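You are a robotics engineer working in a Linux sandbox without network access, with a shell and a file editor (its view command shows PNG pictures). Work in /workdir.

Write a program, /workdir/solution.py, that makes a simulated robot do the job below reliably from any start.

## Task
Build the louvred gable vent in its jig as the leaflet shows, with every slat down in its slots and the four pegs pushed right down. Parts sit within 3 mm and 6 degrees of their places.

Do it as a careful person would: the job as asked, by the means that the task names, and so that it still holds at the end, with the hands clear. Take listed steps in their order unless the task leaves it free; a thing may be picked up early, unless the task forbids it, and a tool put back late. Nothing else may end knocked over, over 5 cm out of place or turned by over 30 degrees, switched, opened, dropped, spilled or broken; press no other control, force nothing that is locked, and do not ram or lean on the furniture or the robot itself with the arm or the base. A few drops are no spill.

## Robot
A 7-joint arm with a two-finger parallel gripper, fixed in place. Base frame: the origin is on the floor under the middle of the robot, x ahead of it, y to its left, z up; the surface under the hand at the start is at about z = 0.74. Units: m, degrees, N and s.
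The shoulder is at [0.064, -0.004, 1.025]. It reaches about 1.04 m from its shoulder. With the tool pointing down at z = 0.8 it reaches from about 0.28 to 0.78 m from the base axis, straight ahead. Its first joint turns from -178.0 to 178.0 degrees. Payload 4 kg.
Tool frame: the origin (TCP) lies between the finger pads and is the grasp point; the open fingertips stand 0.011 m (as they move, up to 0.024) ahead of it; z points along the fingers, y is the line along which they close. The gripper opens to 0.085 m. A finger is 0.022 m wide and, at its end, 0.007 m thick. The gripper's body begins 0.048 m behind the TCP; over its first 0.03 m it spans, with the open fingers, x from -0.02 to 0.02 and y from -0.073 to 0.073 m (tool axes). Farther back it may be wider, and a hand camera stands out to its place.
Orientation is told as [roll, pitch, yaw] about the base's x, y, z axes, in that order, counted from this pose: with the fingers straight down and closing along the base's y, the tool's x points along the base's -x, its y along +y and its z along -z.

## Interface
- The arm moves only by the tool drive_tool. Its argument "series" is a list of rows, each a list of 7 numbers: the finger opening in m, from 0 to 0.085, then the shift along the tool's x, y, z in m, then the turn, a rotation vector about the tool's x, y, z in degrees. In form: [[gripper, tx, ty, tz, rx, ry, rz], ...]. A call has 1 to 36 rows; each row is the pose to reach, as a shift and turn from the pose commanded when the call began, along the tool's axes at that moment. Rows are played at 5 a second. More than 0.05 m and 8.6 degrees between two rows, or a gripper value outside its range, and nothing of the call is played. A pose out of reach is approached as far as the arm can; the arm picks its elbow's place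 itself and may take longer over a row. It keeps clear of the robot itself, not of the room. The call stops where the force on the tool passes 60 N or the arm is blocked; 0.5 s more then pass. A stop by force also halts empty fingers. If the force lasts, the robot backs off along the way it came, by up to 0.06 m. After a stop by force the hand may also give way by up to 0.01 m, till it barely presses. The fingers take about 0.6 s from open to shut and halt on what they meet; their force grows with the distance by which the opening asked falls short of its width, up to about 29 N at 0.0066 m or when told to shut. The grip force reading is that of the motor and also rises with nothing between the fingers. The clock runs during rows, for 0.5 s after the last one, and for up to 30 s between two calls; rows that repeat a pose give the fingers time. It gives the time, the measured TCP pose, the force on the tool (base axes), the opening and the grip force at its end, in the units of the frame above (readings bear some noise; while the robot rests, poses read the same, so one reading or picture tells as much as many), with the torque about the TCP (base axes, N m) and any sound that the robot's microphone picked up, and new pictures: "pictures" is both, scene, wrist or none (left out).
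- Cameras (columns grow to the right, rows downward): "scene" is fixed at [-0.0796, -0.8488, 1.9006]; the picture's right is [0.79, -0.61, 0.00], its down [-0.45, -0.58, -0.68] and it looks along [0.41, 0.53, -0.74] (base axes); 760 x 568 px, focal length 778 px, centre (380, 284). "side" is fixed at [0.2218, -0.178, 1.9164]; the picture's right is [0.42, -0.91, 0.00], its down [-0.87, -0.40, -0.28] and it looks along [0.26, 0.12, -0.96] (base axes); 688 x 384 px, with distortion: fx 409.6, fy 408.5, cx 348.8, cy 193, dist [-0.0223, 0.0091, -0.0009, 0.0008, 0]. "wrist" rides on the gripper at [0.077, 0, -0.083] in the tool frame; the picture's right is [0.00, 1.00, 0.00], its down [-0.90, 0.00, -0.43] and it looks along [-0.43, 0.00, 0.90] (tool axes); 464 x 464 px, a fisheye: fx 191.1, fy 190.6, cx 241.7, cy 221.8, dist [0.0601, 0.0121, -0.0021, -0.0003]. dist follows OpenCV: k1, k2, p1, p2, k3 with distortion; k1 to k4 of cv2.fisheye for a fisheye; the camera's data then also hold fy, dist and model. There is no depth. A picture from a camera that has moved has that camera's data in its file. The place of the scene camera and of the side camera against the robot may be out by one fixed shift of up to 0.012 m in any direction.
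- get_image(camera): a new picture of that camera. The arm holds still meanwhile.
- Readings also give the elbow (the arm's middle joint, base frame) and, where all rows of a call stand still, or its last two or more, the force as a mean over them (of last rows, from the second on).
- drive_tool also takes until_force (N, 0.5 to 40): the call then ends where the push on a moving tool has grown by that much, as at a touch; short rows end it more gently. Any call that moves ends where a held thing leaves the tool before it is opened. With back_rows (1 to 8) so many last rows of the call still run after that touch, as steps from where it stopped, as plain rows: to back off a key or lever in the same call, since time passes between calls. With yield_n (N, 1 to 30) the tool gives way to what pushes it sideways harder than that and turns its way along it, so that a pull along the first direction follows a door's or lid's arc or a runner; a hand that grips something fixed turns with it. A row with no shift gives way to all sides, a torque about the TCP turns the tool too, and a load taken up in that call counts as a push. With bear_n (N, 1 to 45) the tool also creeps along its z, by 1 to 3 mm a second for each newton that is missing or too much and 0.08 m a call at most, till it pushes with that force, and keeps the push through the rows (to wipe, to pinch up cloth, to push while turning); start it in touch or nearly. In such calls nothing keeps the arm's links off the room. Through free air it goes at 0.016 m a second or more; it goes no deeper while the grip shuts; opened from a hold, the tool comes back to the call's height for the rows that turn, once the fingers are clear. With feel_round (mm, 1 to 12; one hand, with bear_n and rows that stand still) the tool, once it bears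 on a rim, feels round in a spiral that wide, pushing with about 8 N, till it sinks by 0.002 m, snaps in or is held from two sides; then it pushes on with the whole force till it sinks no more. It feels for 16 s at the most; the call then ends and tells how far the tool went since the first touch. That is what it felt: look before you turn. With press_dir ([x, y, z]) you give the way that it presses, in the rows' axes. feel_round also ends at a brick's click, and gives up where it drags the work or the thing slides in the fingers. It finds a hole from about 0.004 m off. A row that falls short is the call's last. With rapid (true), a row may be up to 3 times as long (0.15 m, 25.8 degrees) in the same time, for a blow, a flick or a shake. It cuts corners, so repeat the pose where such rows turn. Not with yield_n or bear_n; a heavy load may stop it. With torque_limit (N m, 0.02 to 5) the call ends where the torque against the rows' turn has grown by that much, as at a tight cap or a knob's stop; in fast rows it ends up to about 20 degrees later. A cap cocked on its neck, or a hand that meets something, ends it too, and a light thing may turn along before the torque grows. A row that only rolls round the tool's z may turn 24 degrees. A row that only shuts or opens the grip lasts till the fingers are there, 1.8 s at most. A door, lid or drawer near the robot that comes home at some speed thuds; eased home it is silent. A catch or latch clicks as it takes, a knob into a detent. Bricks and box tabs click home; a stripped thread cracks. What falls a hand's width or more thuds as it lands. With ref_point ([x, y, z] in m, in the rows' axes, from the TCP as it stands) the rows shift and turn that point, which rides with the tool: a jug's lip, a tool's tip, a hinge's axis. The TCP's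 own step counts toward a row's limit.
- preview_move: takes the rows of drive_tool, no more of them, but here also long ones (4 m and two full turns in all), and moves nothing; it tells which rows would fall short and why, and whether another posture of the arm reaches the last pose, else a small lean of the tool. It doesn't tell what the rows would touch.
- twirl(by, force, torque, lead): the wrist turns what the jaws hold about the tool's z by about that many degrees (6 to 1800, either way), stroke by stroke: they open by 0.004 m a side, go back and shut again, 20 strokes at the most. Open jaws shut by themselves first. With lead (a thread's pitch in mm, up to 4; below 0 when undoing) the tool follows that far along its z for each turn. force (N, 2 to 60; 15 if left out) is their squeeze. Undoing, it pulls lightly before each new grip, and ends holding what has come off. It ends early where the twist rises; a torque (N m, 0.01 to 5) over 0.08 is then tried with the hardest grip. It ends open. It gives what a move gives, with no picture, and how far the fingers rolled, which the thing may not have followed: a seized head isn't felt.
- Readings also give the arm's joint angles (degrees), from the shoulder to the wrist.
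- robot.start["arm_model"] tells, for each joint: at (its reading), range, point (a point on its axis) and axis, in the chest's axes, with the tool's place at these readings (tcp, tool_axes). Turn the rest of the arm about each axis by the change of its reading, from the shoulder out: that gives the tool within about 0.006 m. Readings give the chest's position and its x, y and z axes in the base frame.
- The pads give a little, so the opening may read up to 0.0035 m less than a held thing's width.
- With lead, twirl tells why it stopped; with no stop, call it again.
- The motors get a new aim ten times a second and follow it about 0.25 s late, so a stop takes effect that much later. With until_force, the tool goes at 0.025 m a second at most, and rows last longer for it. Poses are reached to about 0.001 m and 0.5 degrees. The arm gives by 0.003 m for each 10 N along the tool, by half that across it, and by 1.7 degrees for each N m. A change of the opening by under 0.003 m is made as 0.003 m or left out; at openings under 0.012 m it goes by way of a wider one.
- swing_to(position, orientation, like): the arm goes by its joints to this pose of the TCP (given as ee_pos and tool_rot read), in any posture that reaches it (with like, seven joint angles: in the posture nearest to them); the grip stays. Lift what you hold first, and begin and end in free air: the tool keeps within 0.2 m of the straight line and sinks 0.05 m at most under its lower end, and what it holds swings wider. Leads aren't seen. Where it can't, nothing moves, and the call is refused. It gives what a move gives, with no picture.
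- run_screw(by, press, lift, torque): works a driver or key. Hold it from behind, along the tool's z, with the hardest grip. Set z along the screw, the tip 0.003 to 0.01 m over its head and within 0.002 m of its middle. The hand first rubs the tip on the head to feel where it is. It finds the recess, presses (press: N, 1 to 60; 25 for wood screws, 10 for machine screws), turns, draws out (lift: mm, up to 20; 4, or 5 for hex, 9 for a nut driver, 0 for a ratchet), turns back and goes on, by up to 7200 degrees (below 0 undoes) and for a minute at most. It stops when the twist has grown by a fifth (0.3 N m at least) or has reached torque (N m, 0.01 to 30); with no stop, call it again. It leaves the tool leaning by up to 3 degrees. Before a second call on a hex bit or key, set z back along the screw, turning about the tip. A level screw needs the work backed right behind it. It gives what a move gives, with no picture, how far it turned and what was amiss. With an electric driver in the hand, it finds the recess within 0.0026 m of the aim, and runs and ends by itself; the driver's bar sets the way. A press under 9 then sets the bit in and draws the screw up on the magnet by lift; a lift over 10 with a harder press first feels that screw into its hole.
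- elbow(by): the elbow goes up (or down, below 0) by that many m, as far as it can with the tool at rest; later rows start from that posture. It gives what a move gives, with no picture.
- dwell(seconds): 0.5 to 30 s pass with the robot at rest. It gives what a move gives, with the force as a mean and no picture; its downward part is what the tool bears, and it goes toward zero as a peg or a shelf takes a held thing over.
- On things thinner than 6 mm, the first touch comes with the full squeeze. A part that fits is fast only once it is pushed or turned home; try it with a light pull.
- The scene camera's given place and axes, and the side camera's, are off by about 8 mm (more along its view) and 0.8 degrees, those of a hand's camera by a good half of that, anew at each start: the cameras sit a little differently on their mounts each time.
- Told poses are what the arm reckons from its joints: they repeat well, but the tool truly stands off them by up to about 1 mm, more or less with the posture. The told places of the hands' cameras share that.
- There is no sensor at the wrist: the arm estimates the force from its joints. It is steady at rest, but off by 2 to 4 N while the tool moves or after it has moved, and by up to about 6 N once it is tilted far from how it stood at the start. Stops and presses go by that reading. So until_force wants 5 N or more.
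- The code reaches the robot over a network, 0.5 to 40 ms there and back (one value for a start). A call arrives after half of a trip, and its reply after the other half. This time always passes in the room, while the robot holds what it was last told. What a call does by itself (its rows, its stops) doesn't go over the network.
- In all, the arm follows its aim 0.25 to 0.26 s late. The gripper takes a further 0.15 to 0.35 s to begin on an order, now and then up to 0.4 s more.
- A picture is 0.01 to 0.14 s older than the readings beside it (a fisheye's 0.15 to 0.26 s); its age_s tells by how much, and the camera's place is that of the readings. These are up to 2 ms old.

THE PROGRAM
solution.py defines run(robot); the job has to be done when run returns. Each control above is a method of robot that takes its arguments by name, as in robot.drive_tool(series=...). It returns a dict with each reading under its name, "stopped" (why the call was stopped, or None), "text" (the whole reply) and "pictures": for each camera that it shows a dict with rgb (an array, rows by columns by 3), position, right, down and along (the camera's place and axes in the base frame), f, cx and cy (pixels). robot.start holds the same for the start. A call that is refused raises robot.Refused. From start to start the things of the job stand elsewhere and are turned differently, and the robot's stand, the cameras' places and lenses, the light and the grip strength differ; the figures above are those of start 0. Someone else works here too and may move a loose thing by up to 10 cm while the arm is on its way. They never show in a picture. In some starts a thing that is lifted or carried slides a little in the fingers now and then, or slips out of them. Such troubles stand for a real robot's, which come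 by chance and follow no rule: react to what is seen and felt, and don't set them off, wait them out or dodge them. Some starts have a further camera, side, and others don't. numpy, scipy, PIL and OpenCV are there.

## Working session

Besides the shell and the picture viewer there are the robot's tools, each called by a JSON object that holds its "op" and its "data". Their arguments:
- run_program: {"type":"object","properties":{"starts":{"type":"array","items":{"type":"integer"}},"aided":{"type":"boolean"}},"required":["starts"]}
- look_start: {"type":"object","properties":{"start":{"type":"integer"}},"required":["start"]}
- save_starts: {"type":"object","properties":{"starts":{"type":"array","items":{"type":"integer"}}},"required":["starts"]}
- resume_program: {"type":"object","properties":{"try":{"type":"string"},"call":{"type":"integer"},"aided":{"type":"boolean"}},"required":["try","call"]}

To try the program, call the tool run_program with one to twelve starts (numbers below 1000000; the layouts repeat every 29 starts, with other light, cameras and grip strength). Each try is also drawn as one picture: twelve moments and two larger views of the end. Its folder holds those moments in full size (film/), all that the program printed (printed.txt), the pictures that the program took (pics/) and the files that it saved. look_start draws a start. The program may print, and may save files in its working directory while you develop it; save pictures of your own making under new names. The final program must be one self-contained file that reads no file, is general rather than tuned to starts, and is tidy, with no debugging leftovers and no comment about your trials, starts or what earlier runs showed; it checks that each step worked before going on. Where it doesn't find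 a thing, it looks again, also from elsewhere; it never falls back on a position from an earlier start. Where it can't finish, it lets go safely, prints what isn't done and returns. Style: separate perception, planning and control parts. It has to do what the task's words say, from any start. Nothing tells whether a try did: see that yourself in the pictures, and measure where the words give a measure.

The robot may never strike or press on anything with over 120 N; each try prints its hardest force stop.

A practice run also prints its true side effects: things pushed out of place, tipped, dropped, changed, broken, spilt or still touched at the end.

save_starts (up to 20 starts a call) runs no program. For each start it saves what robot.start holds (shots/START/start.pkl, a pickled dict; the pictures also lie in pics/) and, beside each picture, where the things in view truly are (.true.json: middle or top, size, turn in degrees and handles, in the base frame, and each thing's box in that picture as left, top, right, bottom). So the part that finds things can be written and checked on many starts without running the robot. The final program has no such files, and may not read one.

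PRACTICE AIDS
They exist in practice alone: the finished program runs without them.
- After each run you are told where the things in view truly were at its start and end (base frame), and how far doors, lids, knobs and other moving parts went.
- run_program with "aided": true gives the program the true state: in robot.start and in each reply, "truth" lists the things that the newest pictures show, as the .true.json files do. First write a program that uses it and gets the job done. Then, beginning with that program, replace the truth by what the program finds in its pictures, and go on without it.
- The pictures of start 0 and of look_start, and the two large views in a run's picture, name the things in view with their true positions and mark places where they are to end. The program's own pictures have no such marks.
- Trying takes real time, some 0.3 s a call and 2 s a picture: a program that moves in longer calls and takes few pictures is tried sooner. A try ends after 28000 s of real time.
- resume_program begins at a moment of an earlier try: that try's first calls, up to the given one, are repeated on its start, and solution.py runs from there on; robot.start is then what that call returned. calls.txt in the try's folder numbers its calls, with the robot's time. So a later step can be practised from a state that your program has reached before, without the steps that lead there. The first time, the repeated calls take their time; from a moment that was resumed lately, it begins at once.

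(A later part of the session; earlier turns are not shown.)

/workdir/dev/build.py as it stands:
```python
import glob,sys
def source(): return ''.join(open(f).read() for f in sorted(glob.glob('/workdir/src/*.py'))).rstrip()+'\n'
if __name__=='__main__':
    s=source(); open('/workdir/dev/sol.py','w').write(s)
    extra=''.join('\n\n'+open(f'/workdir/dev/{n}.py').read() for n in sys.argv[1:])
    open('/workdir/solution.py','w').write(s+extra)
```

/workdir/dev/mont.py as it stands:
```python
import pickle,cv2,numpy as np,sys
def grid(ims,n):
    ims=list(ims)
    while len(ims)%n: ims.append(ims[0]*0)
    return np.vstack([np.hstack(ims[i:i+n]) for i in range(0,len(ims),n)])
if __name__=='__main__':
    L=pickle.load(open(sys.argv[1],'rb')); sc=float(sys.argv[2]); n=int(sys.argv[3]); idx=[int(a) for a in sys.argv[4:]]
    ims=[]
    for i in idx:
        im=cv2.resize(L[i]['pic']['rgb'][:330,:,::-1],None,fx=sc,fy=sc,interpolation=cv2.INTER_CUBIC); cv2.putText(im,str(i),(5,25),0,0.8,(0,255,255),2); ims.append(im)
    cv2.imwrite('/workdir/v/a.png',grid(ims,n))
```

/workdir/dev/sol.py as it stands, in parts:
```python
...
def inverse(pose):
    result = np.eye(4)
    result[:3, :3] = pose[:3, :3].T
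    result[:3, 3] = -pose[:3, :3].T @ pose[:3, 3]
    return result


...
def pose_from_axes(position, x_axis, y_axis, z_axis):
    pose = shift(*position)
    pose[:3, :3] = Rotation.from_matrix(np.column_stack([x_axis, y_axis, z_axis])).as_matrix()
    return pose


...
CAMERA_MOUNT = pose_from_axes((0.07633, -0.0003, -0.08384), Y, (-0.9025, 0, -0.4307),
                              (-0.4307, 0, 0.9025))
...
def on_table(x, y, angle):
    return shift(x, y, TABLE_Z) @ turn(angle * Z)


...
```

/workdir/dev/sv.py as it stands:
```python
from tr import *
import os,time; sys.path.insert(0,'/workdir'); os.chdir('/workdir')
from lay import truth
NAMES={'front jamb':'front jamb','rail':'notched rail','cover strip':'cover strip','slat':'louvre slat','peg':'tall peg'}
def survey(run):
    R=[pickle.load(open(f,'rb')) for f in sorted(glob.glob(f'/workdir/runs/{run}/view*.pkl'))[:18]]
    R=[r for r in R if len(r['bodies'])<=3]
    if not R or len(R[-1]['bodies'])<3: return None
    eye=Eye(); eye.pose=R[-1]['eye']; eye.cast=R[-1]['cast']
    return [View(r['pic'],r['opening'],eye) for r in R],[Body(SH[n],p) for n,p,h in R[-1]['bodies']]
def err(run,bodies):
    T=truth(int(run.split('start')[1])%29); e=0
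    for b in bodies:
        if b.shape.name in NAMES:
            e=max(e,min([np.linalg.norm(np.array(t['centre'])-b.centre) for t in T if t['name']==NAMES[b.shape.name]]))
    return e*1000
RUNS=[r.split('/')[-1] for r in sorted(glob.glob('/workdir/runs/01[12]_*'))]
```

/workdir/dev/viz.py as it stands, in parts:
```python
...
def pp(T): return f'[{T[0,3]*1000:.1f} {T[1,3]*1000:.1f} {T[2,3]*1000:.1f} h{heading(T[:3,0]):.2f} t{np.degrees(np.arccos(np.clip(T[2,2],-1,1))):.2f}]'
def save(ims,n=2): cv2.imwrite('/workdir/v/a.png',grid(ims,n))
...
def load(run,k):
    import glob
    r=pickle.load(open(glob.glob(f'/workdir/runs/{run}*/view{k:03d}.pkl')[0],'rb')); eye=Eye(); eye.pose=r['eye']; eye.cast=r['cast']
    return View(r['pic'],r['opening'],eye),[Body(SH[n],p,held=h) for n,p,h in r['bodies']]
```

```bash
cd /workdir/dev; export OMP_NUM_THREADS=1; timeout 560 python3 plan.py; python3 build.py; python3 -m pyflakes ../solution.py 2>&1 | head; awk 'length>125' ../solution.py | wc -l; awk 'length>120' ../solution.py | wc -l; wc ../solution.py
```

```text
0 0.2 0.3 0.3 0.3 0.5 0.7 0.6 3.0 0.0 0.2 0.2 0.5s 0.5s 0.5s 0.5s 7s
1 0.0 0.3 0.3 0.3 0.5 0.7 1.2s 2.1 0.0 0.2 0.4 0.7s 0.5s 0.5s 0.5s 6s
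2 0.0 0.3 0.3 0.3 0.3 0.3 0.0 2.1 1.0 0.2 0.4 0.5s 0.5s 0.5s 0.5s 5s
3 0.2 0.3 0.3 0.3 0.3 0.3 0.0 2.1 0.0 0.2 0.8 0.5s 0.5s 0.5s 0.5s 4s
4 0.0 0.3 0.3 0.3 0.3 0.3 0.7s 2.1 0.0 0.2 0.6 0.5s 0.5s 0.5s 0.5s 5s
5 0.0 0.3 0.3 0.3 0.3 0.3 0.7s 2.1 0.0 0.2 0.8 0.5s 0.5s 0.5s 0.5s 5s
6 0.5 0.3 0.3 0.3 0.3 0.3 0.0 2.1 0.0 0.2 PUSH60/o85/l25 0.2 0.5s 0.5s 0.5s 0.5s 6s
7 0.0 0.3 0.3 0.5 0.8 1.1t 1.2t 2.1 0.0 0.2 0.2 0.6s 0.7s 0.5s 0.5s 6s
8 0.6 0.3 0.3 0.3 0.3 0.3 0.5s 2.1 PARK:rail:1.2:t0 0.8 0.2 1.1 0.5s 0.5s 0.5s 0.5s 12s
9 0.0 0.3 0.3 0.3 0.3 0.3 0.0 2.1 0.0 0.2 0.2 0.5s 0.5s 0.5s 0.5s 5s
10 0.0 0.3 0.3 0.3 0.4 0.5 0.4 2.1 0.0 0.2 0.4 0.7s 0.5s 0.5s 0.5s 5s
11 0.5 0.3 0.3 0.3 0.3 0.3 0.0 2.1 0.0 0.2 0.4 0.5s 0.5s 0.5s 0.5s 4s
12 0.0 0.3 0.3 0.3 0.3 0.3 0.2 2.1 0.0 0.2 0.2 0.5s 0.5s 0.5s 0.5s 5s
13 0.1 0.3 0.3 0.3 0.3 0.7 1.6 2.1 0.0 0.2 0.2 0.5s 0.5s 0.5s 0.5s 5s
14 0.5 0.3 0.3 0.3 0.5 0.9 1.5t 2.1 0.0 0.5 0.8 0.5s 0.7s 0.5s 0.5s 6s
15 0.6 0.3 0.3 0.3 0.3 0.5 0.4 2.1 0.0 0.2 2.0 0.5s 0.5s 0.5s 0.5s 4s
16 0.5 0.3 0.3 0.3 0.3 0.3 0.2 2.1 0.0 0.2 0.2 0.5s 0.5s 0.5s 0.5s 4s
17 0.0 0.3 0.3 0.3 0.3 0.5 0.2 2.1 0.0 0.2 0.7 0.7s 0.5s 0.5s 0.5s 5s
18 0.0 0.3 0.3 0.3 0.3 0.3 0.2 2.1 0.0 0.2 0.6 0.5s 0.5s 0.5s 0.5s 5s
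19 0.0 0.3 0.3 0.5 0.7 0.9 0.8 2.1 0.0 0.5 PUSH160/o85/l45 0.2 0.9s 0.5s 0.5s 0.5s 7s
20 0.0 0.3 0.3 0.3 0.3 0.3 0.7s 2.1 0.6 0.2 1.1 0.5s 0.5s 0.5s 0.5s 5s
21 0.0 0.3 0.3 0.3 0.3 0.3 0.2 2.1 0.0 0.2 0.4 0.5s 0.5s 0.5s 0.5s 5s
22 0.2 0.3 0.3 0.3 0.5 0.7 0.6 2.1 0.2 0.2 0.4 0.5s 0.5s 0.5s 0.5s 5s
23 0.5 0.3 0.3 0.3 0.5 0.7 0.6 2.1 0.0 0.2 0.4 0.7s 0.5s 0.5s 0.5s 5s
24 0.0 0.3 0.3 0.3 0.3 0.3 0.0 2.1 0.0 0.2 0.2 0.5s 0.5s 0.5s 0.5s 5s
25 1.5 0.3 0.3 0.3 0.3 0.3 0.0 2.1 0.2 0.2 0.2 0.5s 0.5s 0.5s 0.5s 5s
26 0.0 0.3 0.3 0.3 0.5 0.7 0.6 2.1 0.0 0.2 PUSH80/o85/l25 0.2 0.7s 0.5s 0.5s 0.5s 6s
27 0.6 0.3 0.3 0.3 0.3 0.3 0.0 2.1 0.5 0.2 0.2 0.5s 0.5s 0.5s 0.5s 5s
28 0.0 0.3 0.3 0.3 0.3 0.3 0.7s 2.1 0.0 0.2 0.6 0.5s 0.5s 0.5s 0.5s 5s
python3.13: No module named pyflakes
0
7
  2080  13091 106551 ../solution.py
```

{"op": "run_program", "data": {"starts": [421,428,412,414,425,432,420,413,431,406,419,426]}}

```text
start 421: the program ran to its end; ended at 867 s after 369 calls; force stops 0; side effects: none; picture: runs/024_start421/film.png
truly, at the start (base frame, m): front jamb middle [0.321, -0.27, 0.765], turned -83.0 degrees; louvre slat middle [0.508, 0.234, 0.776], turned -66.0 degrees; louvre slat middle [0.523, 0.201, 0.776], turned -66.0 degrees; louvre slat middle [0.538, 0.168, 0.776], turned -66.0 degrees; louvre slat middle [0.552, 0.135, 0.776], turned -66.0 degrees; louvre slat middle [0.567, 0.102, 0.776], turned -66.0 degrees; louvre slat middle [0.582, 0.07, 0.776], turned -66.0 degrees; notched rail middle [0.524, -0.406, 0.765], turned 169.0 degrees; notched rail middle [0.604, -0.486, 0.765], turned -9.0 degrees; cover strip middle [0.509, -0.711, 0.747], turned -9.0 degrees; cover strip middle [0.448, -0.566, 0.747], turned -2.0 degrees;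 tall peg middle [0.335, 0.095, 0.79], turned -78.0 degrees; tall peg middle [0.343, 0.06, 0.79], turned -78.0 degrees; tall peg middle [0.35, 0.025, 0.79], turned -78.0 degrees; tall peg middle [0.358, -0.011, 0.79], turned -78.0 degrees; narrow peg block middle [0.347, 0.042, 0.756], turned -78.0 degrees
truly, at the end (base frame, m): front jamb middle [0.458, -0.18, 0.777], turned -90.0 degrees; louvre slat middle [0.537, -0.081, 0.777], turned -90.0 degrees; louvre slat middle [0.536, -0.119, 0.777], turned -90.0 degrees; louvre slat middle [0.535, -0.157, 0.777], turned -90.0 degrees; louvre slat middle [0.536, -0.195, 0.777], turned -90.0 degrees; louvre slat middle [0.535, -0.233, 0.777], turned -90.0 degrees; louvre slat middle [0.537, -0.271, 0.777], turned -90.0 degrees; notched rail middle [0.536, -0.32, 0.777], turned -180.0 degrees; notched rail middle [0.536, -0.04, 0.777], turned 0.0 degrees; cover strip middle [0.459, -0.18, 0.81], turned 90.0 degrees; cover strip middle [0.613, -0.18, 0.81], turned 90.0 degrees; tall peg middle [0.612, -0.319, 0.794], turned -91.0 degrees; tall peg middle [0.613, -0.04, 0.795], turned -90.0 degrees; tall peg middle [0.459, -0.32, 0.795], turned -89.0 degrees; tall peg middle [0.459, -0.04, 0.794], turned -91.0 degrees; narrow peg block middle [0.347, 0.042, 0.756], turned -78.0 degrees

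start 428: the program ran to its end; ended at 869 s after 369 calls; force stops 0; side effects: none; picture: runs/024_start428/film.png
truly, at the start (base frame, m): front jamb middle [0.369, -0.039, 0.765], turned 95.0 degrees; louvre slat middle [0.686, 0.421, 0.776], turned -94.0 degrees; louvre slat middle [0.684, 0.385, 0.776], turned -94.0 degrees; louvre slat middle [0.681, 0.349, 0.776], turned -94.0 degrees; louvre slat middle [0.678, 0.313, 0.776], turned -94.0 degrees; louvre slat middle [0.675, 0.277, 0.776], turned -94.0 degrees; louvre slat middle [0.673, 0.241, 0.776], turned -94.0 degrees; notched rail middle [0.401, -0.252, 0.765], turned -11.0 degrees; notched rail middle [0.476, -0.337, 0.765], turned -4.0 degrees; cover strip middle [0.506, -0.392, 0.747], turned 0.0 degrees; cover strip middle [0.596, -0.551, 0.747], turned -4.0 degrees; tall peg middle [0.54, 0.332, 0.79], turned -129.0 degrees; tall peg middle [0.517, 0.304, 0.79], turned -129.0 degrees; tall peg middle [0.495, 0.276, 0.79], turned -129.0 degrees; tall peg middle [0.472, 0.248, 0.79], turned -129.0 degrees; narrow peg block middle [0.506, 0.29, 0.756], turned -129.0 degrees
truly, at the end (base frame, m): front jamb middle [0.458, -0.03, 0.777], turned -90.0 degrees; louvre slat middle [0.536, -0.121, 0.777], turned -90.0 degrees; louvre slat middle [0.536, -0.083, 0.777], turned -90.0 degrees; louvre slat middle [0.536, -0.045, 0.777], turned -90.0 degrees; louvre slat middle [0.537, -0.007, 0.777], turned -90.0 degrees; louvre slat middle [0.536, 0.031, 0.777], turned -90.0 degrees; louvre slat middle [0.536, 0.069, 0.777], turned -90.0 degrees; notched rail middle [0.536, 0.11, 0.777], turned 0.0 degrees; notched rail middle [0.536, -0.17, 0.777], turned 0.0 degrees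; cover strip middle [0.613, -0.03, 0.81], turned 90.0 degrees; cover strip middle [0.459, -0.03, 0.81], turned 90.0 degrees; tall peg middle [0.613, -0.17, 0.795], turned -119.0 degrees; tall peg middle [0.613, 0.11, 0.795], turned -121.0 degrees; tall peg middle [0.458, -0.17, 0.795], turned -118.0 degrees; tall peg middle [0.459, 0.11, 0.795], turned -119.0 degrees; narrow peg block middle [0.506, 0.29, 0.756], turned -129.0 degrees

start 412: the program ran to its end; ended at 923 s after 399 calls; force stops 0; side effects: none; picture: runs/024_start412/film.png
truly, at the start (base frame, m): front jamb middle [0.349, -0.077, 0.765], turned 103.0 degrees; louvre slat middle [0.593, 0.314, 0.776], turned -61.0 degrees; louvre slat middle [0.611, 0.282, 0.776], turned -61.0 degrees; louvre slat middle [0.628, 0.251, 0.776], turned -61.0 degrees; louvre slat middle [0.646, 0.219, 0.776], turned -61.0 degrees; louvre slat middle [0.664, 0.188, 0.776], turned -61.0 degrees; louvre slat middle [0.681, 0.157, 0.776], turned -61.0 degrees; notched rail middle [0.523, -0.352, 0.765], turned -16.0 degrees; notched rail middle [0.485, -0.435, 0.765], turned -4.0 degrees; cover strip middle [0.501, -0.503, 0.747], turned 3.0 degrees; cover strip middle [0.491, -0.634, 0.747], turned 19.0 degrees; tall peg middle [0.462, 0.268, 0.79], turned -76.0 degrees; tall peg middle [0.471, 0.233, 0.79], turned -76.0 degrees; tall peg middle [0.479, 0.198, 0.79], turned -76.0 degrees; tall peg middle [0.488, 0.163, 0.79], turned -76.0 degrees; back jamb middle [0.612, -0.13, 0.777], turned -90.0 degrees
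truly, at the end (base frame, m): front jamb middle [0.458, -0.13, 0.777], turned -90.0 degrees; louvre slat middle [0.534, -0.221, 0.777], turned -90.0 degrees; louvre slat middle [0.535, -0.183, 0.777], turned -90.0 degrees; louvre slat middle [0.535, -0.145, 0.777], turned -90.0 degrees; louvre slat middle [0.536, -0.107, 0.777], turned -90.0 degrees; louvre slat middle [0.536, -0.069, 0.777], turned -90.0 degrees; louvre slat middle [0.536, -0.031, 0.777], turned -90.0 degrees; notched rail middle [0.536, 0.01, 0.777], turned 0.0 degrees; notched rail middle [0.535, -0.27, 0.777], turned 0.0 degrees; cover strip middle [0.612, -0.13, 0.81], turned 90.0 degrees; cover strip middle [0.458, -0.13, 0.81], turned 90.0 degrees; tall peg middle [0.612, -0.27, 0.794], turned -89.0 degrees; tall peg middle [0.613, 0.01, 0.795], turned -90.0 degrees; tall peg middle [0.458, -0.269, 0.794], turned -90.0 degrees; tall peg middle [0.459, 0.01, 0.794], turned -91.0 degrees; back jamb middle [0.612, -0.13, 0.777], turned -90.0 degrees

start 414: the program ran to its end; ended at 930 s after 387 calls; force stops 0; side effects: none; picture: runs/024_start414/film.png
truly, at the start (base frame, m): front jamb middle [0.319, -0.043, 0.765], turned -88.0 degrees; louvre slat middle [0.582, 0.345, 0.776], turned -84.0 degrees; louvre slat middle [0.586, 0.309, 0.776], turned -84.0 degrees; louvre slat middle [0.589, 0.273, 0.776], turned -84.0 degrees; louvre slat middle [0.593, 0.237, 0.776], turned -84.0 degrees; louvre slat middle [0.596, 0.201, 0.776], turned -84.0 degrees; louvre slat middle [0.6, 0.165, 0.776], turned -84.0 degrees; notched rail middle [0.515, -0.342, 0.765], turned -9.0 degrees; notched rail middle [0.731, -0.404, 0.765], turned -149.0 degrees; cover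 strip middle [0.467, -0.67, 0.747], turned 178.0 degrees; cover strip middle [0.484, -0.527, 0.747], turned 177.0 degrees; tall peg middle [0.416, 0.278, 0.79], turned -106.0 degrees; tall peg middle [0.406, 0.243, 0.79], turned -106.0 degrees; tall peg middle [0.397, 0.209, 0.79], turned -106.0 degrees; tall peg middle [0.387, 0.174, 0.79], turned -106.0 degrees; narrow peg block middle [0.401, 0.226, 0.756], turned -106.0 degrees
truly, at the end (base frame, m): front jamb middle [0.458, -0.13, 0.777], turned -90.0 degrees; louvre slat middle [0.536, -0.031, 0.777], turned -90.0 degrees; louvre slat middle [0.536, -0.069, 0.777], turned -90.0 degrees; louvre slat middle [0.535, -0.107, 0.777], turned -90.0 degrees; louvre slat middle [0.536, -0.145, 0.777], turned -90.0 degrees; louvre slat middle [0.536, -0.183, 0.777], turned -90.0 degrees; louvre slat middle [0.536, -0.221, 0.777], turned -90.0 degrees; notched rail middle [0.535, -0.27, 0.777], turned 0.0 degrees; notched rail middle [0.536, 0.01, 0.777], turned -180.0 degrees; cover strip middle [0.458, -0.13, 0.81], turned -90.0 degrees; cover strip middle [0.613, -0.129, 0.81], turned -90.0 degrees; tall peg middle [0.458, 0.01, 0.794], turned 90.0 degrees; tall peg middle [0.458, -0.27, 0.795], turned 90.0 degrees; tall peg middle [0.613, 0.01, 0.795], turned 91.0 degrees; tall peg middle [0.612, -0.27, 0.794], turned 90.0 degrees; back jamb middle [0.612, -0.13, 0.777], turned -90.0 degrees

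start 425: the program ran to its end; ended at 890 s after 384 calls; force stops 0; side effects: none; picture: runs/024_start425/film.png
truly, at the start (base frame, m): front jamb middle [0.482, 0.201, 0.765], turned -50.0 degrees; louvre slat middle [0.248, 0.626, 0.776], turned -30.0 degrees; louvre slat middle [0.279, 0.608, 0.776], turned -30.0 degrees; louvre slat middle [0.31, 0.59, 0.776], turned -30.0 degrees; louvre slat middle [0.341, 0.572, 0.776], turned -30.0 degrees; louvre slat middle [0.373, 0.555, 0.776], turned -30.0 degrees; louvre slat middle [0.404, 0.537, 0.776], turned -30.0 degrees; notched rail middle [0.771, 0.199, 0.765], turned 62.0 degrees; notched rail middle [0.74, 0.05, 0.765], turned 46.0 degrees; cover strip middle [0.814, 0.041, 0.747], turned 43.0 degrees; cover strip middle [0.92, -0.038, 0.747], turned -113.0 degrees; tall peg middle [0.252, 0.465, 0.79], turned -43.0 degrees; tall peg middle [0.278, 0.44, 0.79], turned -43.0 degrees; tall peg middle [0.305, 0.416, 0.79], turned -43.0 degrees; tall peg middle [0.331, 0.391, 0.79], turned -43.0 degrees; narrow peg block middle [0.291, 0.428, 0.756], turned -43.0 degrees
truly, at the end (base frame, m): front jamb middle [0.522, 0.268, 0.777], turned -45.0 degrees; louvre slat middle [0.64, 0.258, 0.777], turned -45.0 degrees; louvre slat middle [0.614, 0.285, 0.777], turned -45.0 degrees; louvre slat middle [0.587, 0.312, 0.777], turned -45.0 degrees; louvre slat middle [0.561, 0.339, 0.777], turned -45.0 degrees; louvre slat middle [0.534, 0.366, 0.777], turned -45.0 degrees; louvre slat middle [0.507, 0.393, 0.777], turned -45.0 degrees; notched rail middle [0.478, 0.422, 0.777], turned 45.0 degrees; notched rail middle [0.676, 0.224, 0.777], turned 45.0 degrees; cover strip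 middle [0.631, 0.377, 0.81], turned 135.0 degrees; cover strip middle [0.522, 0.268, 0.81], turned -45.0 degrees; tall peg middle [0.73, 0.278, 0.794], turned 0.0 degrees; tall peg middle [0.532, 0.476, 0.794], turned -45.0 degrees; tall peg middle [0.621, 0.169, 0.795], turned -43.0 degrees; tall peg middle [0.423, 0.367, 0.795], turned -44.0 degrees; narrow peg block middle [0.291, 0.428, 0.756], turned -43.0 degrees

start 432: the program ran to its end; ended at 1188 s after 485 calls; force stops 0; side effects: none; picture: runs/024_start432/film.png
truly, at the start (base frame, m): front jamb middle [0.361, 0.258, 0.765], turned -44.0 degrees; louvre slat middle [0.261, 0.684, 0.776], turned -54.0 degrees; louvre slat middle [0.282, 0.655, 0.776], turned -54.0 degrees; louvre slat middle [0.303, 0.626, 0.776], turned -54.0 degrees; louvre slat middle [0.324, 0.596, 0.776], turned -54.0 degrees; louvre slat middle [0.345, 0.567, 0.776], turned -54.0 degrees; louvre slat middle [0.366, 0.538, 0.776], turned -54.0 degrees; notched rail middle [0.675, 0.166, 0.765], turned 38.0 degrees; notched rail middle [0.722, 0.127, 0.765], turned 45.0 degrees; cover strip middle [0.787, 0.094, 0.747], turned 45.0 degrees; cover strip middle [0.844, -0.021, 0.747], turned 71.0 degrees; tall peg middle [0.187, 0.537, 0.79], turned -55.0 degrees; tall peg middle [0.208, 0.507, 0.79], turned -55.0 degrees; tall peg middle [0.229, 0.478, 0.79], turned -55.0 degrees; tall peg middle [0.249, 0.448, 0.79], turned -55.0 degrees
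truly, at the end (base frame, m): front jamb middle [0.487, 0.303, 0.777], turned -45.0 degrees; louvre slat middle [0.606, 0.293, 0.777], turned -45.0 degrees; louvre slat middle [0.579, 0.32, 0.777], turned -45.0 degrees; louvre slat middle [0.552, 0.347, 0.777], turned -45.0 degrees; louvre slat middle [0.525, 0.374, 0.777], turned -45.0 degrees; louvre slat middle [0.498, 0.401, 0.777], turned -45.0 degrees; louvre slat middle [0.472, 0.428, 0.777], turned -45.0 degrees; notched rail middle [0.641, 0.259, 0.777], turned -135.0 degrees; notched rail middle [0.443, 0.457, 0.777], turned 45.0 degrees; cover strip middle [0.596, 0.412, 0.81], turned 135.0 degrees; cover strip middle [0.488, 0.303, 0.81], turned 135.0 degrees; tall peg middle [0.388, 0.402, 0.795], turned 133.0 degrees; tall peg middle [0.586, 0.204, 0.795], turned 133.0 degrees; tall peg middle [0.497, 0.511, 0.794], turned 132.0 degrees; tall peg middle [0.695, 0.313, 0.795], turned -179.0 degrees; back jamb middle [0.596, 0.412, 0.777], turned -45.0 degrees

start 420: the program ran to its end; ended at 904 s after 391 calls; force stops 0; side effects: none; picture: runs/024_start420/film.png
truly, at the start (base frame, m): front jamb middle [0.448, 0.2, 0.765], turned -44.0 degrees; louvre slat middle [0.174, 0.764, 0.776], turned -66.0 degrees; louvre slat middle [0.189, 0.732, 0.776], turned -66.0 degrees; louvre slat middle [0.203, 0.699, 0.776], turned -66.0 degrees; louvre slat middle [0.218, 0.666, 0.776], turned -66.0 degrees; louvre slat middle [0.233, 0.633, 0.776], turned -66.0 degrees; louvre slat middle [0.248, 0.6, 0.776], turned -66.0 degrees; notched rail middle [0.557, 0.27, 0.765], turned 17.0 degrees; notched rail middle [0.685, 0.214, 0.765], turned 54.0 degrees; cover strip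 middle [0.847, 0.2, 0.747], turned -134.0 degrees; cover strip middle [0.695, 0.125, 0.747], turned 45.0 degrees; tall peg middle [0.122, 0.566, 0.79], turned -64.0 degrees; tall peg middle [0.137, 0.534, 0.79], turned -64.0 degrees; tall peg middle [0.153, 0.501, 0.79], turned -64.0 degrees; tall peg middle [0.169, 0.469, 0.79], turned -64.0 degrees; back jamb middle [0.489, 0.518, 0.777], turned -45.0 degrees
truly, at the end (base frame, m): front jamb middle [0.38, 0.409, 0.777], turned -45.0 degrees; louvre slat middle [0.5, 0.4, 0.777], turned -45.0 degrees; louvre slat middle [0.472, 0.427, 0.777], turned -45.0 degrees; louvre slat middle [0.446, 0.454, 0.777], turned -45.0 degrees; louvre slat middle [0.419, 0.48, 0.777], turned -45.0 degrees; louvre slat middle [0.392, 0.507, 0.777], turned -45.0 degrees; louvre slat middle [0.366, 0.535, 0.777], turned -45.0 degrees; notched rail middle [0.534, 0.365, 0.777], turned 45.0 degrees; notched rail middle [0.336, 0.563, 0.777], turned 45.0 degrees; cover strip middle [0.381, 0.409, 0.81], turned -45.0 degrees; cover strip middle [0.489, 0.518, 0.81], turned 135.0 degrees; tall peg middle [0.282, 0.508, 0.795], turned 138.0 degrees; tall peg middle [0.48, 0.31, 0.795], turned 137.0 degrees; tall peg middle [0.39, 0.617, 0.795], turned -147.0 degrees; tall peg middle [0.588, 0.419, 0.795], turned 136.0 degrees; narrow peg block middle [0.145, 0.517, 0.756], turned -65.0 degrees

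start 413: the program ran to its end; ended at 875 s after 370 calls; force stops 0; side effects: none; picture: runs/024_start413/film.png
truly, at the start (base frame, m): front jamb middle [0.328, 0.329, 0.765], turned -61.0 degrees; louvre slat middle [0.17, 0.786, 0.776], turned -56.0 degrees; louvre slat middle [0.19, 0.757, 0.776], turned -56.0 degrees; louvre slat middle [0.21, 0.727, 0.776], turned -56.0 degrees; louvre slat middle [0.231, 0.697, 0.776], turned -56.0 degrees; louvre slat middle [0.251, 0.667, 0.776], turned -56.0 degrees; louvre slat middle [0.271, 0.638, 0.776], turned -56.0 degrees; notched rail middle [0.736, 0.022, 0.765], turned 48.0 degrees; notched rail middle [0.59, 0.213, 0.765], turned -119.0 degrees; cover strip middle [0.687, 0.161, 0.747], turned 37.0 degrees; cover strip middle [0.73, 0.097, 0.747], turned 46.0 degrees; tall peg middle [0.137, 0.595, 0.79], turned -43.0 degrees; tall peg middle [0.163, 0.57, 0.79], turned -43.0 degrees; tall peg middle [0.189, 0.545, 0.79], turned -43.0 degrees; tall peg middle [0.215, 0.521, 0.79], turned -43.0 degrees
truly, at the end (base frame, m): front jamb middle [0.416, 0.374, 0.777], turned -45.0 degrees; louvre slat middle [0.535, 0.364, 0.777], turned -45.0 degrees; louvre slat middle [0.508, 0.392, 0.777], turned -45.0 degrees; louvre slat middle [0.482, 0.419, 0.777], turned -45.0 degrees; louvre slat middle [0.455, 0.446, 0.777], turned -45.0 degrees; louvre slat middle [0.428, 0.472, 0.777], turned -45.0 degrees; louvre slat middle [0.401, 0.499, 0.777], turned -45.0 degrees; notched rail middle [0.569, 0.33, 0.777], turned 45.0 degrees; notched rail middle [0.371, 0.528, 0.777], turned -135.0 degrees; cover strip middle [0.524, 0.483, 0.81], turned 135.0 degrees; cover strip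 middle [0.416, 0.374, 0.81], turned 135.0 degrees; tall peg middle [0.624, 0.384, 0.795], turned 165.0 degrees; tall peg middle [0.426, 0.582, 0.795], turned 0.0 degrees; tall peg middle [0.515, 0.275, 0.795], turned -46.0 degrees; tall peg middle [0.317, 0.473, 0.795], turned -45.0 degrees; narrow peg block middle [0.176, 0.558, 0.756], turned -43.0 degrees

start 431: the program ran to its end; ended at 963 s after 411 calls; force stops 0; side effects: none; picture: runs/024_start431/film.png
truly, at the start (base frame, m): front jamb middle [0.307, -0.033, 0.765], turned 93.0 degrees; louvre slat middle [0.606, 0.359, 0.776], turned -68.0 degrees; louvre slat middle [0.62, 0.325, 0.776], turned -68.0 degrees; louvre slat middle [0.634, 0.292, 0.776], turned -68.0 degrees; louvre slat middle [0.647, 0.259, 0.776], turned -68.0 degrees; louvre slat middle [0.661, 0.225, 0.776], turned -68.0 degrees; louvre slat middle [0.674, 0.192, 0.776], turned -68.0 degrees; notched rail middle [0.382, -0.224, 0.765], turned -78.0 degrees; notched rail middle [0.491, -0.377, 0.765], turned 177.0 degrees; cover strip middle [0.533, -0.438, 0.747], turned -1.0 degrees; cover strip middle [0.522, -0.553, 0.747], turned 179.0 degrees; tall peg middle [0.438, 0.318, 0.79], turned -82.0 degrees; tall peg middle [0.443, 0.282, 0.79], turned -82.0 degrees; tall peg middle [0.448, 0.247, 0.79], turned -82.0 degrees; tall peg middle [0.453, 0.211, 0.79], turned -82.0 degrees; back jamb middle [0.612, -0.08, 0.777], turned -90.0 degrees
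truly, at the end (base frame, m): front jamb middle [0.458, -0.08, 0.777], turned -90.0 degrees; louvre slat middle [0.536, 0.019, 0.777], turned -90.0 degrees; louvre slat middle [0.536, -0.019, 0.777], turned -90.0 degrees; louvre slat middle [0.536, -0.057, 0.777], turned -90.0 degrees; louvre slat middle [0.536, -0.095, 0.777], turned -90.0 degrees; louvre slat middle [0.536, -0.133, 0.777], turned -90.0 degrees; louvre slat middle [0.535, -0.171, 0.777], turned -90.0 degrees; notched rail middle [0.535, 0.06, 0.777], turned 0.0 degrees; notched rail middle [0.536, -0.22, 0.777], turned -180.0 degrees; cover strip middle [0.458, -0.08, 0.81], turned 90.0 degrees; cover strip middle [0.612, -0.08, 0.81], turned -90.0 degrees; tall peg middle [0.458, 0.06, 0.794], turned 89.0 degrees; tall peg middle [0.459, -0.22, 0.795], turned 80.0 degrees; tall peg middle [0.612, 0.06, 0.795], turned 89.0 degrees; tall peg middle [0.613, -0.22, 0.795], turned 89.0 degrees; back jamb middle [0.612, -0.08, 0.777], turned -90.0 degrees

start 406: the program ran to its end; ended at 897 s after 378 calls; force stops 0; side effects: none; picture: runs/024_start406/film.png
truly, at the start (base frame, m): front jamb middle [0.36, -0.07, 0.765], turned -104.0 degrees; louvre slat middle [0.693, 0.416, 0.776], turned -100.0 degrees; louvre slat middle [0.686, 0.38, 0.776], turned -100.0 degrees; louvre slat middle [0.68, 0.345, 0.776], turned -100.0 degrees; louvre slat middle [0.673, 0.309, 0.776], turned -100.0 degrees; louvre slat middle [0.667, 0.274, 0.776], turned -100.0 degrees; louvre slat middle [0.661, 0.239, 0.776], turned -100.0 degrees; notched rail middle [0.507, -0.278, 0.765], turned 179.0 degrees; notched rail middle [0.49, -0.325, 0.765], turned 0.0 degrees; cover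 strip middle [0.594, -0.378, 0.747], turned -178.0 degrees; cover strip middle [0.543, -0.486, 0.747], turned 0.0 degrees; tall peg middle [0.422, 0.382, 0.79], turned -93.0 degrees; tall peg middle [0.42, 0.346, 0.79], turned -93.0 degrees; tall peg middle [0.418, 0.31, 0.79], turned -93.0 degrees; tall peg middle [0.416, 0.274, 0.79], turned -93.0 degrees; narrow peg block middle [0.419, 0.328, 0.756], turned -93.0 degrees
truly, at the end (base frame, m): front jamb middle [0.458, -0.03, 0.777], turned -90.0 degrees; louvre slat middle [0.536, -0.121, 0.777], turned -90.0 degrees; louvre slat middle [0.535, -0.083, 0.777], turned -90.0 degrees; louvre slat middle [0.536, -0.045, 0.777], turned -90.0 degrees; louvre slat middle [0.536, 0.069, 0.777], turned -90.0 degrees; louvre slat middle [0.536, 0.031, 0.777], turned -90.0 degrees; louvre slat middle [0.536, -0.007, 0.777], turned -90.0 degrees; notched rail middle [0.535, 0.11, 0.777], turned -180.0 degrees; notched rail middle [0.536, -0.17, 0.777], turned 0.0 degrees; cover strip middle [0.458, -0.03, 0.81], turned -90.0 degrees; cover strip middle [0.612, -0.03, 0.81], turned 90.0 degrees; tall peg middle [0.612, -0.17, 0.794], turned -89.0 degrees; tall peg middle [0.612, 0.11, 0.795], turned -87.0 degrees; tall peg middle [0.458, -0.17, 0.794], turned -89.0 degrees; tall peg middle [0.458, 0.11, 0.795], turned -92.0 degrees; back jamb middle [0.612, -0.03, 0.777], turned -90.0 degrees

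start 419: the program ran to its end; ended at 946 s after 415 calls; force stops 0; side effects: none; picture: runs/024_start419/film.png
truly, at the start (base frame, m): front jamb middle [0.378, -0.052, 0.765], turned -99.0 degrees; louvre slat middle [0.677, 0.424, 0.776], turned -118.0 degrees; louvre slat middle [0.66, 0.392, 0.776], turned -118.0 degrees; louvre slat middle [0.644, 0.36, 0.776], turned -118.0 degrees; louvre slat middle [0.627, 0.328, 0.776], turned -118.0 degrees; louvre slat middle [0.61, 0.296, 0.776], turned -118.0 degrees; louvre slat middle [0.593, 0.265, 0.776], turned -118.0 degrees; notched rail middle [0.547, -0.25, 0.765], turned -15.0 degrees; notched rail middle [0.502, -0.327, 0.765], turned 6.0 degrees; cover strip middle [0.459, -0.398, 0.747], turned -1.0 degrees; cover strip middle [0.482, -0.501, 0.747], turned 1.0 degrees; tall peg middle [0.426, 0.319, 0.79], turned -116.0 degrees; tall peg middle [0.41, 0.287, 0.79], turned -116.0 degrees; tall peg middle [0.395, 0.254, 0.79], turned -116.0 degrees; tall peg middle [0.379, 0.222, 0.79], turned -116.0 degrees; narrow peg block middle [0.402, 0.27, 0.756], turned -116.0 degrees
truly, at the end (base frame, m): front jamb middle [0.458, -0.03, 0.777], turned -90.0 degrees; louvre slat middle [0.536, -0.121, 0.777], turned -90.0 degrees; louvre slat middle [0.536, -0.083, 0.777], turned -90.0 degrees; louvre slat middle [0.536, 0.069, 0.777], turned 90.0 degrees; louvre slat middle [0.535, 0.031, 0.777], turned 90.0 degrees; louvre slat middle [0.535, -0.007, 0.777], turned 90.0 degrees; louvre slat middle [0.536, -0.045, 0.777], turned 90.0 degrees; notched rail middle [0.536, 0.11, 0.777], turned 0.0 degrees; notched rail middle [0.536, -0.17, 0.777], turned 0.0 degrees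; cover strip middle [0.612, -0.029, 0.81], turned 90.0 degrees; cover strip middle [0.459, -0.03, 0.81], turned 90.0 degrees; tall peg middle [0.612, -0.17, 0.794], turned -115.0 degrees; tall peg middle [0.612, 0.111, 0.795], turned -110.0 degrees; tall peg middle [0.458, -0.17, 0.795], turned -105.0 degrees; tall peg middle [0.458, 0.11, 0.795], turned -107.0 degrees; narrow peg block middle [0.403, 0.27, 0.756], turned -116.0 degrees

start 426: the program ran to its end; ended at 853 s after 368 calls; force stops 0; side effects: none; picture: runs/024_start426/film.png
truly, at the start (base frame, m): front jamb middle [0.356, 0.174, 0.765], turned 133.0 degrees; louvre slat middle [0.149, 0.61, 0.776], turned -11.0 degrees; louvre slat middle [0.184, 0.603, 0.776], turned -11.0 degrees; louvre slat middle [0.219, 0.596, 0.776], turned -11.0 degrees; louvre slat middle [0.255, 0.59, 0.776], turned -11.0 degrees; louvre slat middle [0.29, 0.583, 0.776], turned -11.0 degrees; louvre slat middle [0.325, 0.576, 0.776], turned -11.0 degrees; notched rail middle [0.685, 0.216, 0.765], turned 41.0 degrees; notched rail middle [0.744, 0.129, 0.765], turned 41.0 degrees; cover strip middle [0.719, 0.031, 0.747], turned 45.0 degrees; cover strip middle [0.885, 0.035, 0.747], turned 45.0 degrees; tall peg middle [0.142, 0.413, 0.79], turned -47.0 degrees; tall peg middle [0.166, 0.387, 0.79], turned -47.0 degrees; tall peg middle [0.191, 0.36, 0.79], turned -47.0 degrees; tall peg middle [0.216, 0.334, 0.79], turned -47.0 degrees; narrow peg block middle [0.179, 0.373, 0.756], turned -47.0 degrees
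truly, at the end (base frame, m): front jamb middle [0.451, 0.268, 0.777], turned -45.0 degrees; louvre slat middle [0.436, 0.393, 0.777], turned -45.0 degrees; louvre slat middle [0.462, 0.365, 0.777], turned -45.0 degrees; louvre slat middle [0.489, 0.339, 0.777], turned -45.0 degrees; louvre slat middle [0.516, 0.312, 0.777], turned -45.0 degrees; louvre slat middle [0.544, 0.285, 0.777], turned -45.0 degrees; louvre slat middle [0.569, 0.257, 0.777], turned -45.0 degrees; notched rail middle [0.407, 0.421, 0.777], turned 45.0 degrees; notched rail middle [0.605, 0.223, 0.777], turned 45.0 degrees; cover strip middle [0.56, 0.376, 0.81], turned 135.0 degrees; cover strip middle [0.452, 0.268, 0.81], turned 135.0 degrees; tall peg middle [0.659, 0.278, 0.795], turned -43.0 degrees; tall peg middle [0.461, 0.476, 0.795], turned -45.0 degrees; tall peg middle [0.551, 0.169, 0.795], turned -44.0 degrees; tall peg middle [0.353, 0.367, 0.795], turned -41.0 degrees; narrow peg block middle [0.179, 0.373, 0.756], turned -47.0 degrees
```

```bash
cd /workdir/runs; cp ../solution.py ../dev/clean_024.py; cp -r ../src ../dev/src_v7; head -5 024_start432/calls.txt | cut -c1-250; for d in 024_*; do echo "$d printed=[$(cat $d/printed.txt)] left=$(grep -c 'left the tool' $d/calls.txt)"; done; ls 024_start432 024_start432/pics | head -20
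```

```text
1 8.3 s swing_to
2 9.1 s drive_tool
3 9.8 s drive_tool
4 14.6 s drive_tool
5 15.3 s drive_tool
024_start406 printed=[] left=0
024_start412 printed=[] left=0
024_start413 printed=[] left=0
024_start414 printed=[] left=0
024_start419 printed=[] left=0
024_start420 printed=[] left=0
024_start421 printed=[] left=0
024_start425 printed=[] left=0
024_start426 printed=[] left=0
024_start428 printed=[] left=0
024_start431 printed=[] left=0
024_start432 printed=[] left=0
024_start432:
calls.txt
film
film.png
pics
printed.txt
solution.py

024_start432/pics:
000_scene.json
000_scene.png
000_side.json
000_side.png
000_wrist.json
000_wrist.png
004_wrist.json
004_wrist.png
007_wrist.json
007_wrist.png
010_wrist.json
```

View /workdir/runs/024_start432/film.png

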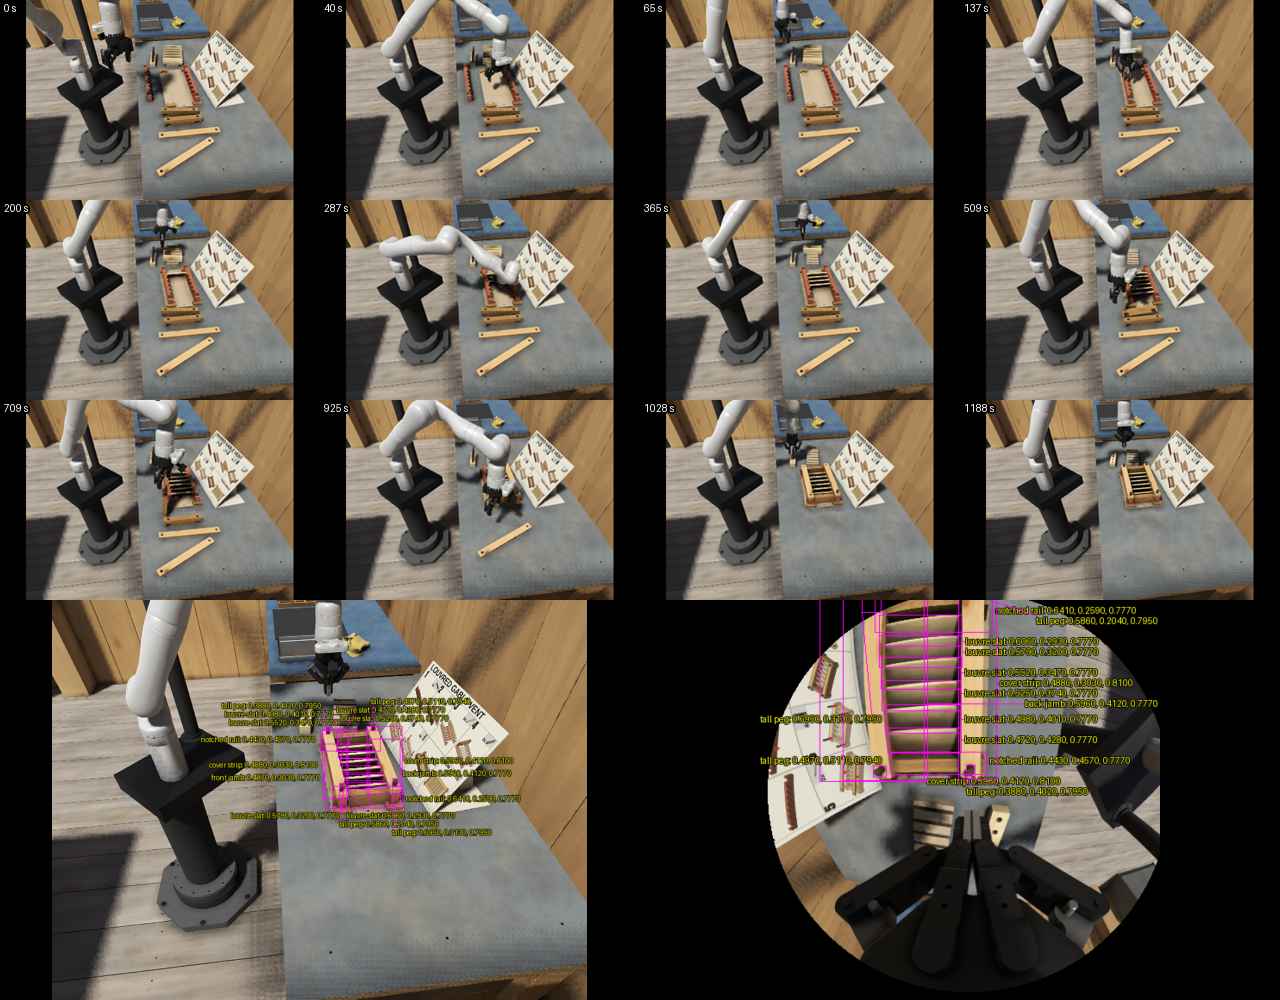

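```bash
cd /workdir/dev; cat > sheet.py <<'E'
import sys,glob,cv2,numpy as np,os
from mont import grid
run,t0,t1=sys.argv[1],float(sys.argv[2]),float(sys.argv[3]); sc=float(sys.argv[4]) if len(sys.argv)>4 else 0.5
T={int(l.split()[0]):float(l.split()[1]) for l in open(f'/workdir/runs/{run}/calls.txt')}
fs=sorted(glob.glob(f'/workdir/runs/{run}/pics/*_wrist.png')); ims=[]
for f in fs:
    k=int(os.path.basename(f).split('_')[0]); t=T.get(k,T.get(k-1,0))
    if t0<=t<=t1:
        im=cv2.resize(cv2.imread(f)[:330],None,fx=sc,fy=sc,interpolation=cv2.INTER_AREA); cv2.putText(im,f'{k} {t:.0f}s',(2,12),0,0.4,(0,255,255),1); ims.append(im)
print(len(fs),len(ims),fs[-1]); cv2.imwrite('/workdir/v/a.png',grid(ims,int(1860/(464*sc))))
E
python3 sheet.py 024_start432 490 860 0.5
```

```text
137 37 /workdir/runs/024_start432/pics/528_wrist.png
```

View /workdir/v/a.png

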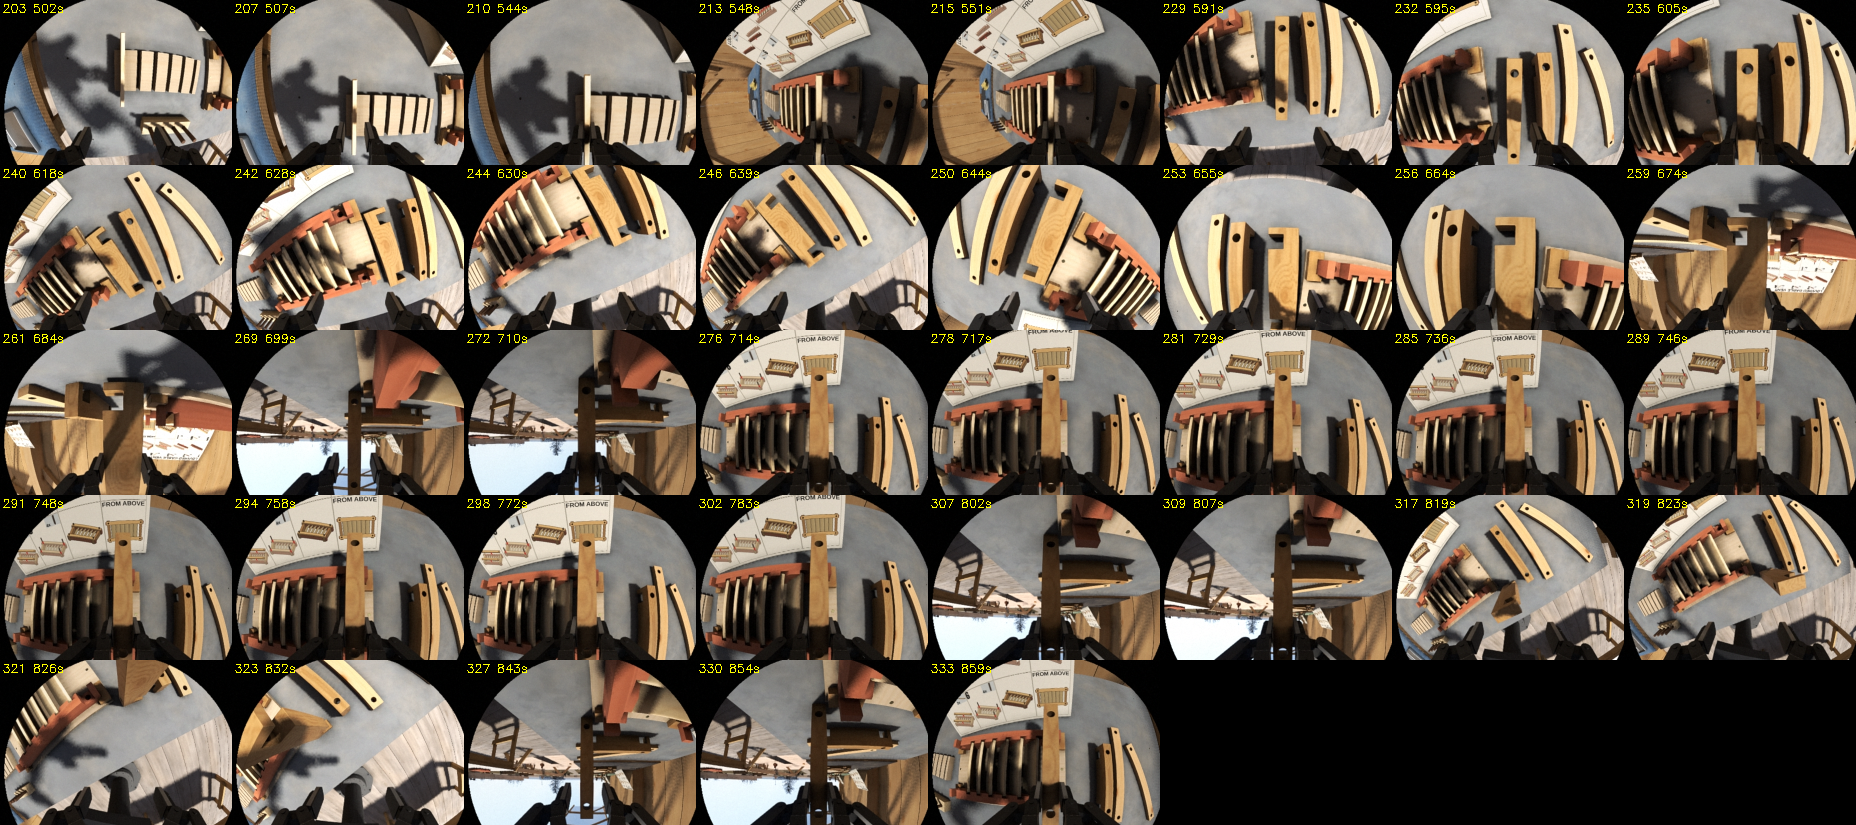

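```bash
cd /workdir/dev; cat ../runs/024_start432/pics/281_wrist.json | head -c 700; echo; cat > t72.py <<'E'
from viz import *
import json,glob,os
for f in sorted(glob.glob('/workdir/runs/024_start432/pics/*_wrist.json')):
    k=int(os.path.basename(f)[:3])
    if 268<=k<=350:
        j=json.load(open(f)); T=pose_from_axes(*(j[key] for key in ("position","right","down","along")))@inverse(CAMERA_MOUNT)
        L=inverse(on_table(0.6405,0.2585,45))@T
        print(k,pp(T),'in seat frame',L[:3,3]*1000)
ims=[cv2.resize(cv2.imread(f'/workdir/runs/024_start432/pics/{k}_wrist.png')[60:330,120:350],None,fx=2,fy=2,interpolation=cv2.INTER_CUBIC) for k in (272,278,281,285,330,333,335,338) if os.path.exists(f'/workdir/runs/024_start432/pics/{k}_wrist.png')]
save(ims,4)
E
python3 t72.py; sed -n '252,285p' ../runs/024_start432/calls.txt | awk '{printf "%s:%s ", $1,$2}'
```

```text
{"position": [0.6369, 0.2561, 0.9565], "right": [0.7117, -0.7025, 0.0015], "down": [-0.699, -0.7084, -0.0979], "along": [0.0699, 0.0686, -0.9952], "f": 191.1, "cx": 241.7, "cy": 221.8, "fy": 190.6, "dist": [0.0601, 0.0121, -0.0021, -0.0003], "model": "fisheye", "age_s": 0.22}
269 [563.6 175.6 869.9 h128.34 t115.17] in seat frame [-112.98   -4.2   129.93]
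272 [587.4 145.0 870.6 h128.10 t115.11] in seat frame [-117.83  -42.71  130.65]
276 [619.4 237.4 889.9 h44.85 t155.20] in seat frame [-29.8   -0.03 149.87]
278 [618.2 236.6 866.5 h44.87 t154.83] in seat frame [-31.23   0.3  126.46]
281 [621.8 240.1 845.3 h45.43 t148.87] in seat frame [-26.23   0.23 105.27]
285 [622.9 242.0 858.5 h44.87 t149.78] in seat frame [-24.12   0.71 118.54]
289 [624.0 242.8 848.5 h45.41 t151.64] in seat frame [-22.74   0.53 108.47]
291 [622.0 241.2 858.8 h45.43 t149.42] in seat frame [-25.32   0.81 118.79]
294 [622.0 240.7 844.6 h44.93 t148.51] in seat frame [-25.67   0.5  104.63]
298 [622.2 240.7 858.1 h45.23 t148.83] in seat frame [-25.53   0.36 118.06]
302 [617.2 235.6 845.8 h44.71 t149.19] in seat frame [-32.66   0.34 105.8 ]
307 [597.5 132.4 893.1 h128.61 t122.20] in seat frame [-119.55  -58.73  153.11]
309 [596.0 132.7 896.6 h128.63 t123.26] in seat frame [-120.44  -57.52  156.65]
317 [616.1 101.8 996.0 h10.32 t179.79] in seat frame [-128.04  -93.54  255.96]
319 [539.7 170.0 995.8 h19.50 t179.73] in seat frame [-133.89    8.66  255.81]
321 [457.4 96.7 896.8 h14.07 t179.65] in seat frame [-243.88   15.12  156.84]
323 [535.0 29.7 896.8 h3.40 t179.88] in seat frame [-236.38  -87.17  156.8 ]
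327 [560.8 175.5 891.7 h129.04 t120.21] in seat frame [-115.04   -2.36  151.69]
330 [586.4 146.3 892.4 h128.36 t120.21] in seat frame [-117.56  -41.08  152.38]
333 [603.6 222.3 889.7 h45.27 t149.91] in seat frame [-51.66   0.52 149.69]
336 [603.9 223.2 875.7 h45.18 t151.01] in seat frame [-50.8    0.94 135.67]
339 [603.5 222.6 862.2 h44.60 t149.99] in seat frame [-51.55   0.74 122.23]
342 [603.3 222.0 836.0 h44.65 t149.84] in seat frame [-52.18   0.49  95.97]
346 [602.5 222.4 873.7 h44.59 t149.32] in seat frame [-52.4    1.35 133.67]
350 [602.1 223.4 860.9 h45.20 t151.09] in seat frame [-51.96   2.28 120.92]
252:652.0 253:654.6 254:661.9 255:663.2 256:663.9 257:665.8 258:673.1 259:673.9 260:676.6 261:683.9 262:685.6 263:691.0 264:691.7 265:693.0 266:693.7 267:696.1 268:697.5 269:698.8 270:706.6 271:707.5 272:709.5 273:710.2 274:711.6 275:712.3 276:714.5 277:715.2 278:717.3 279:718.8 280:721.5 281:729.3 282:730.9 283:731.6 284:733.9 285:735.6 
```

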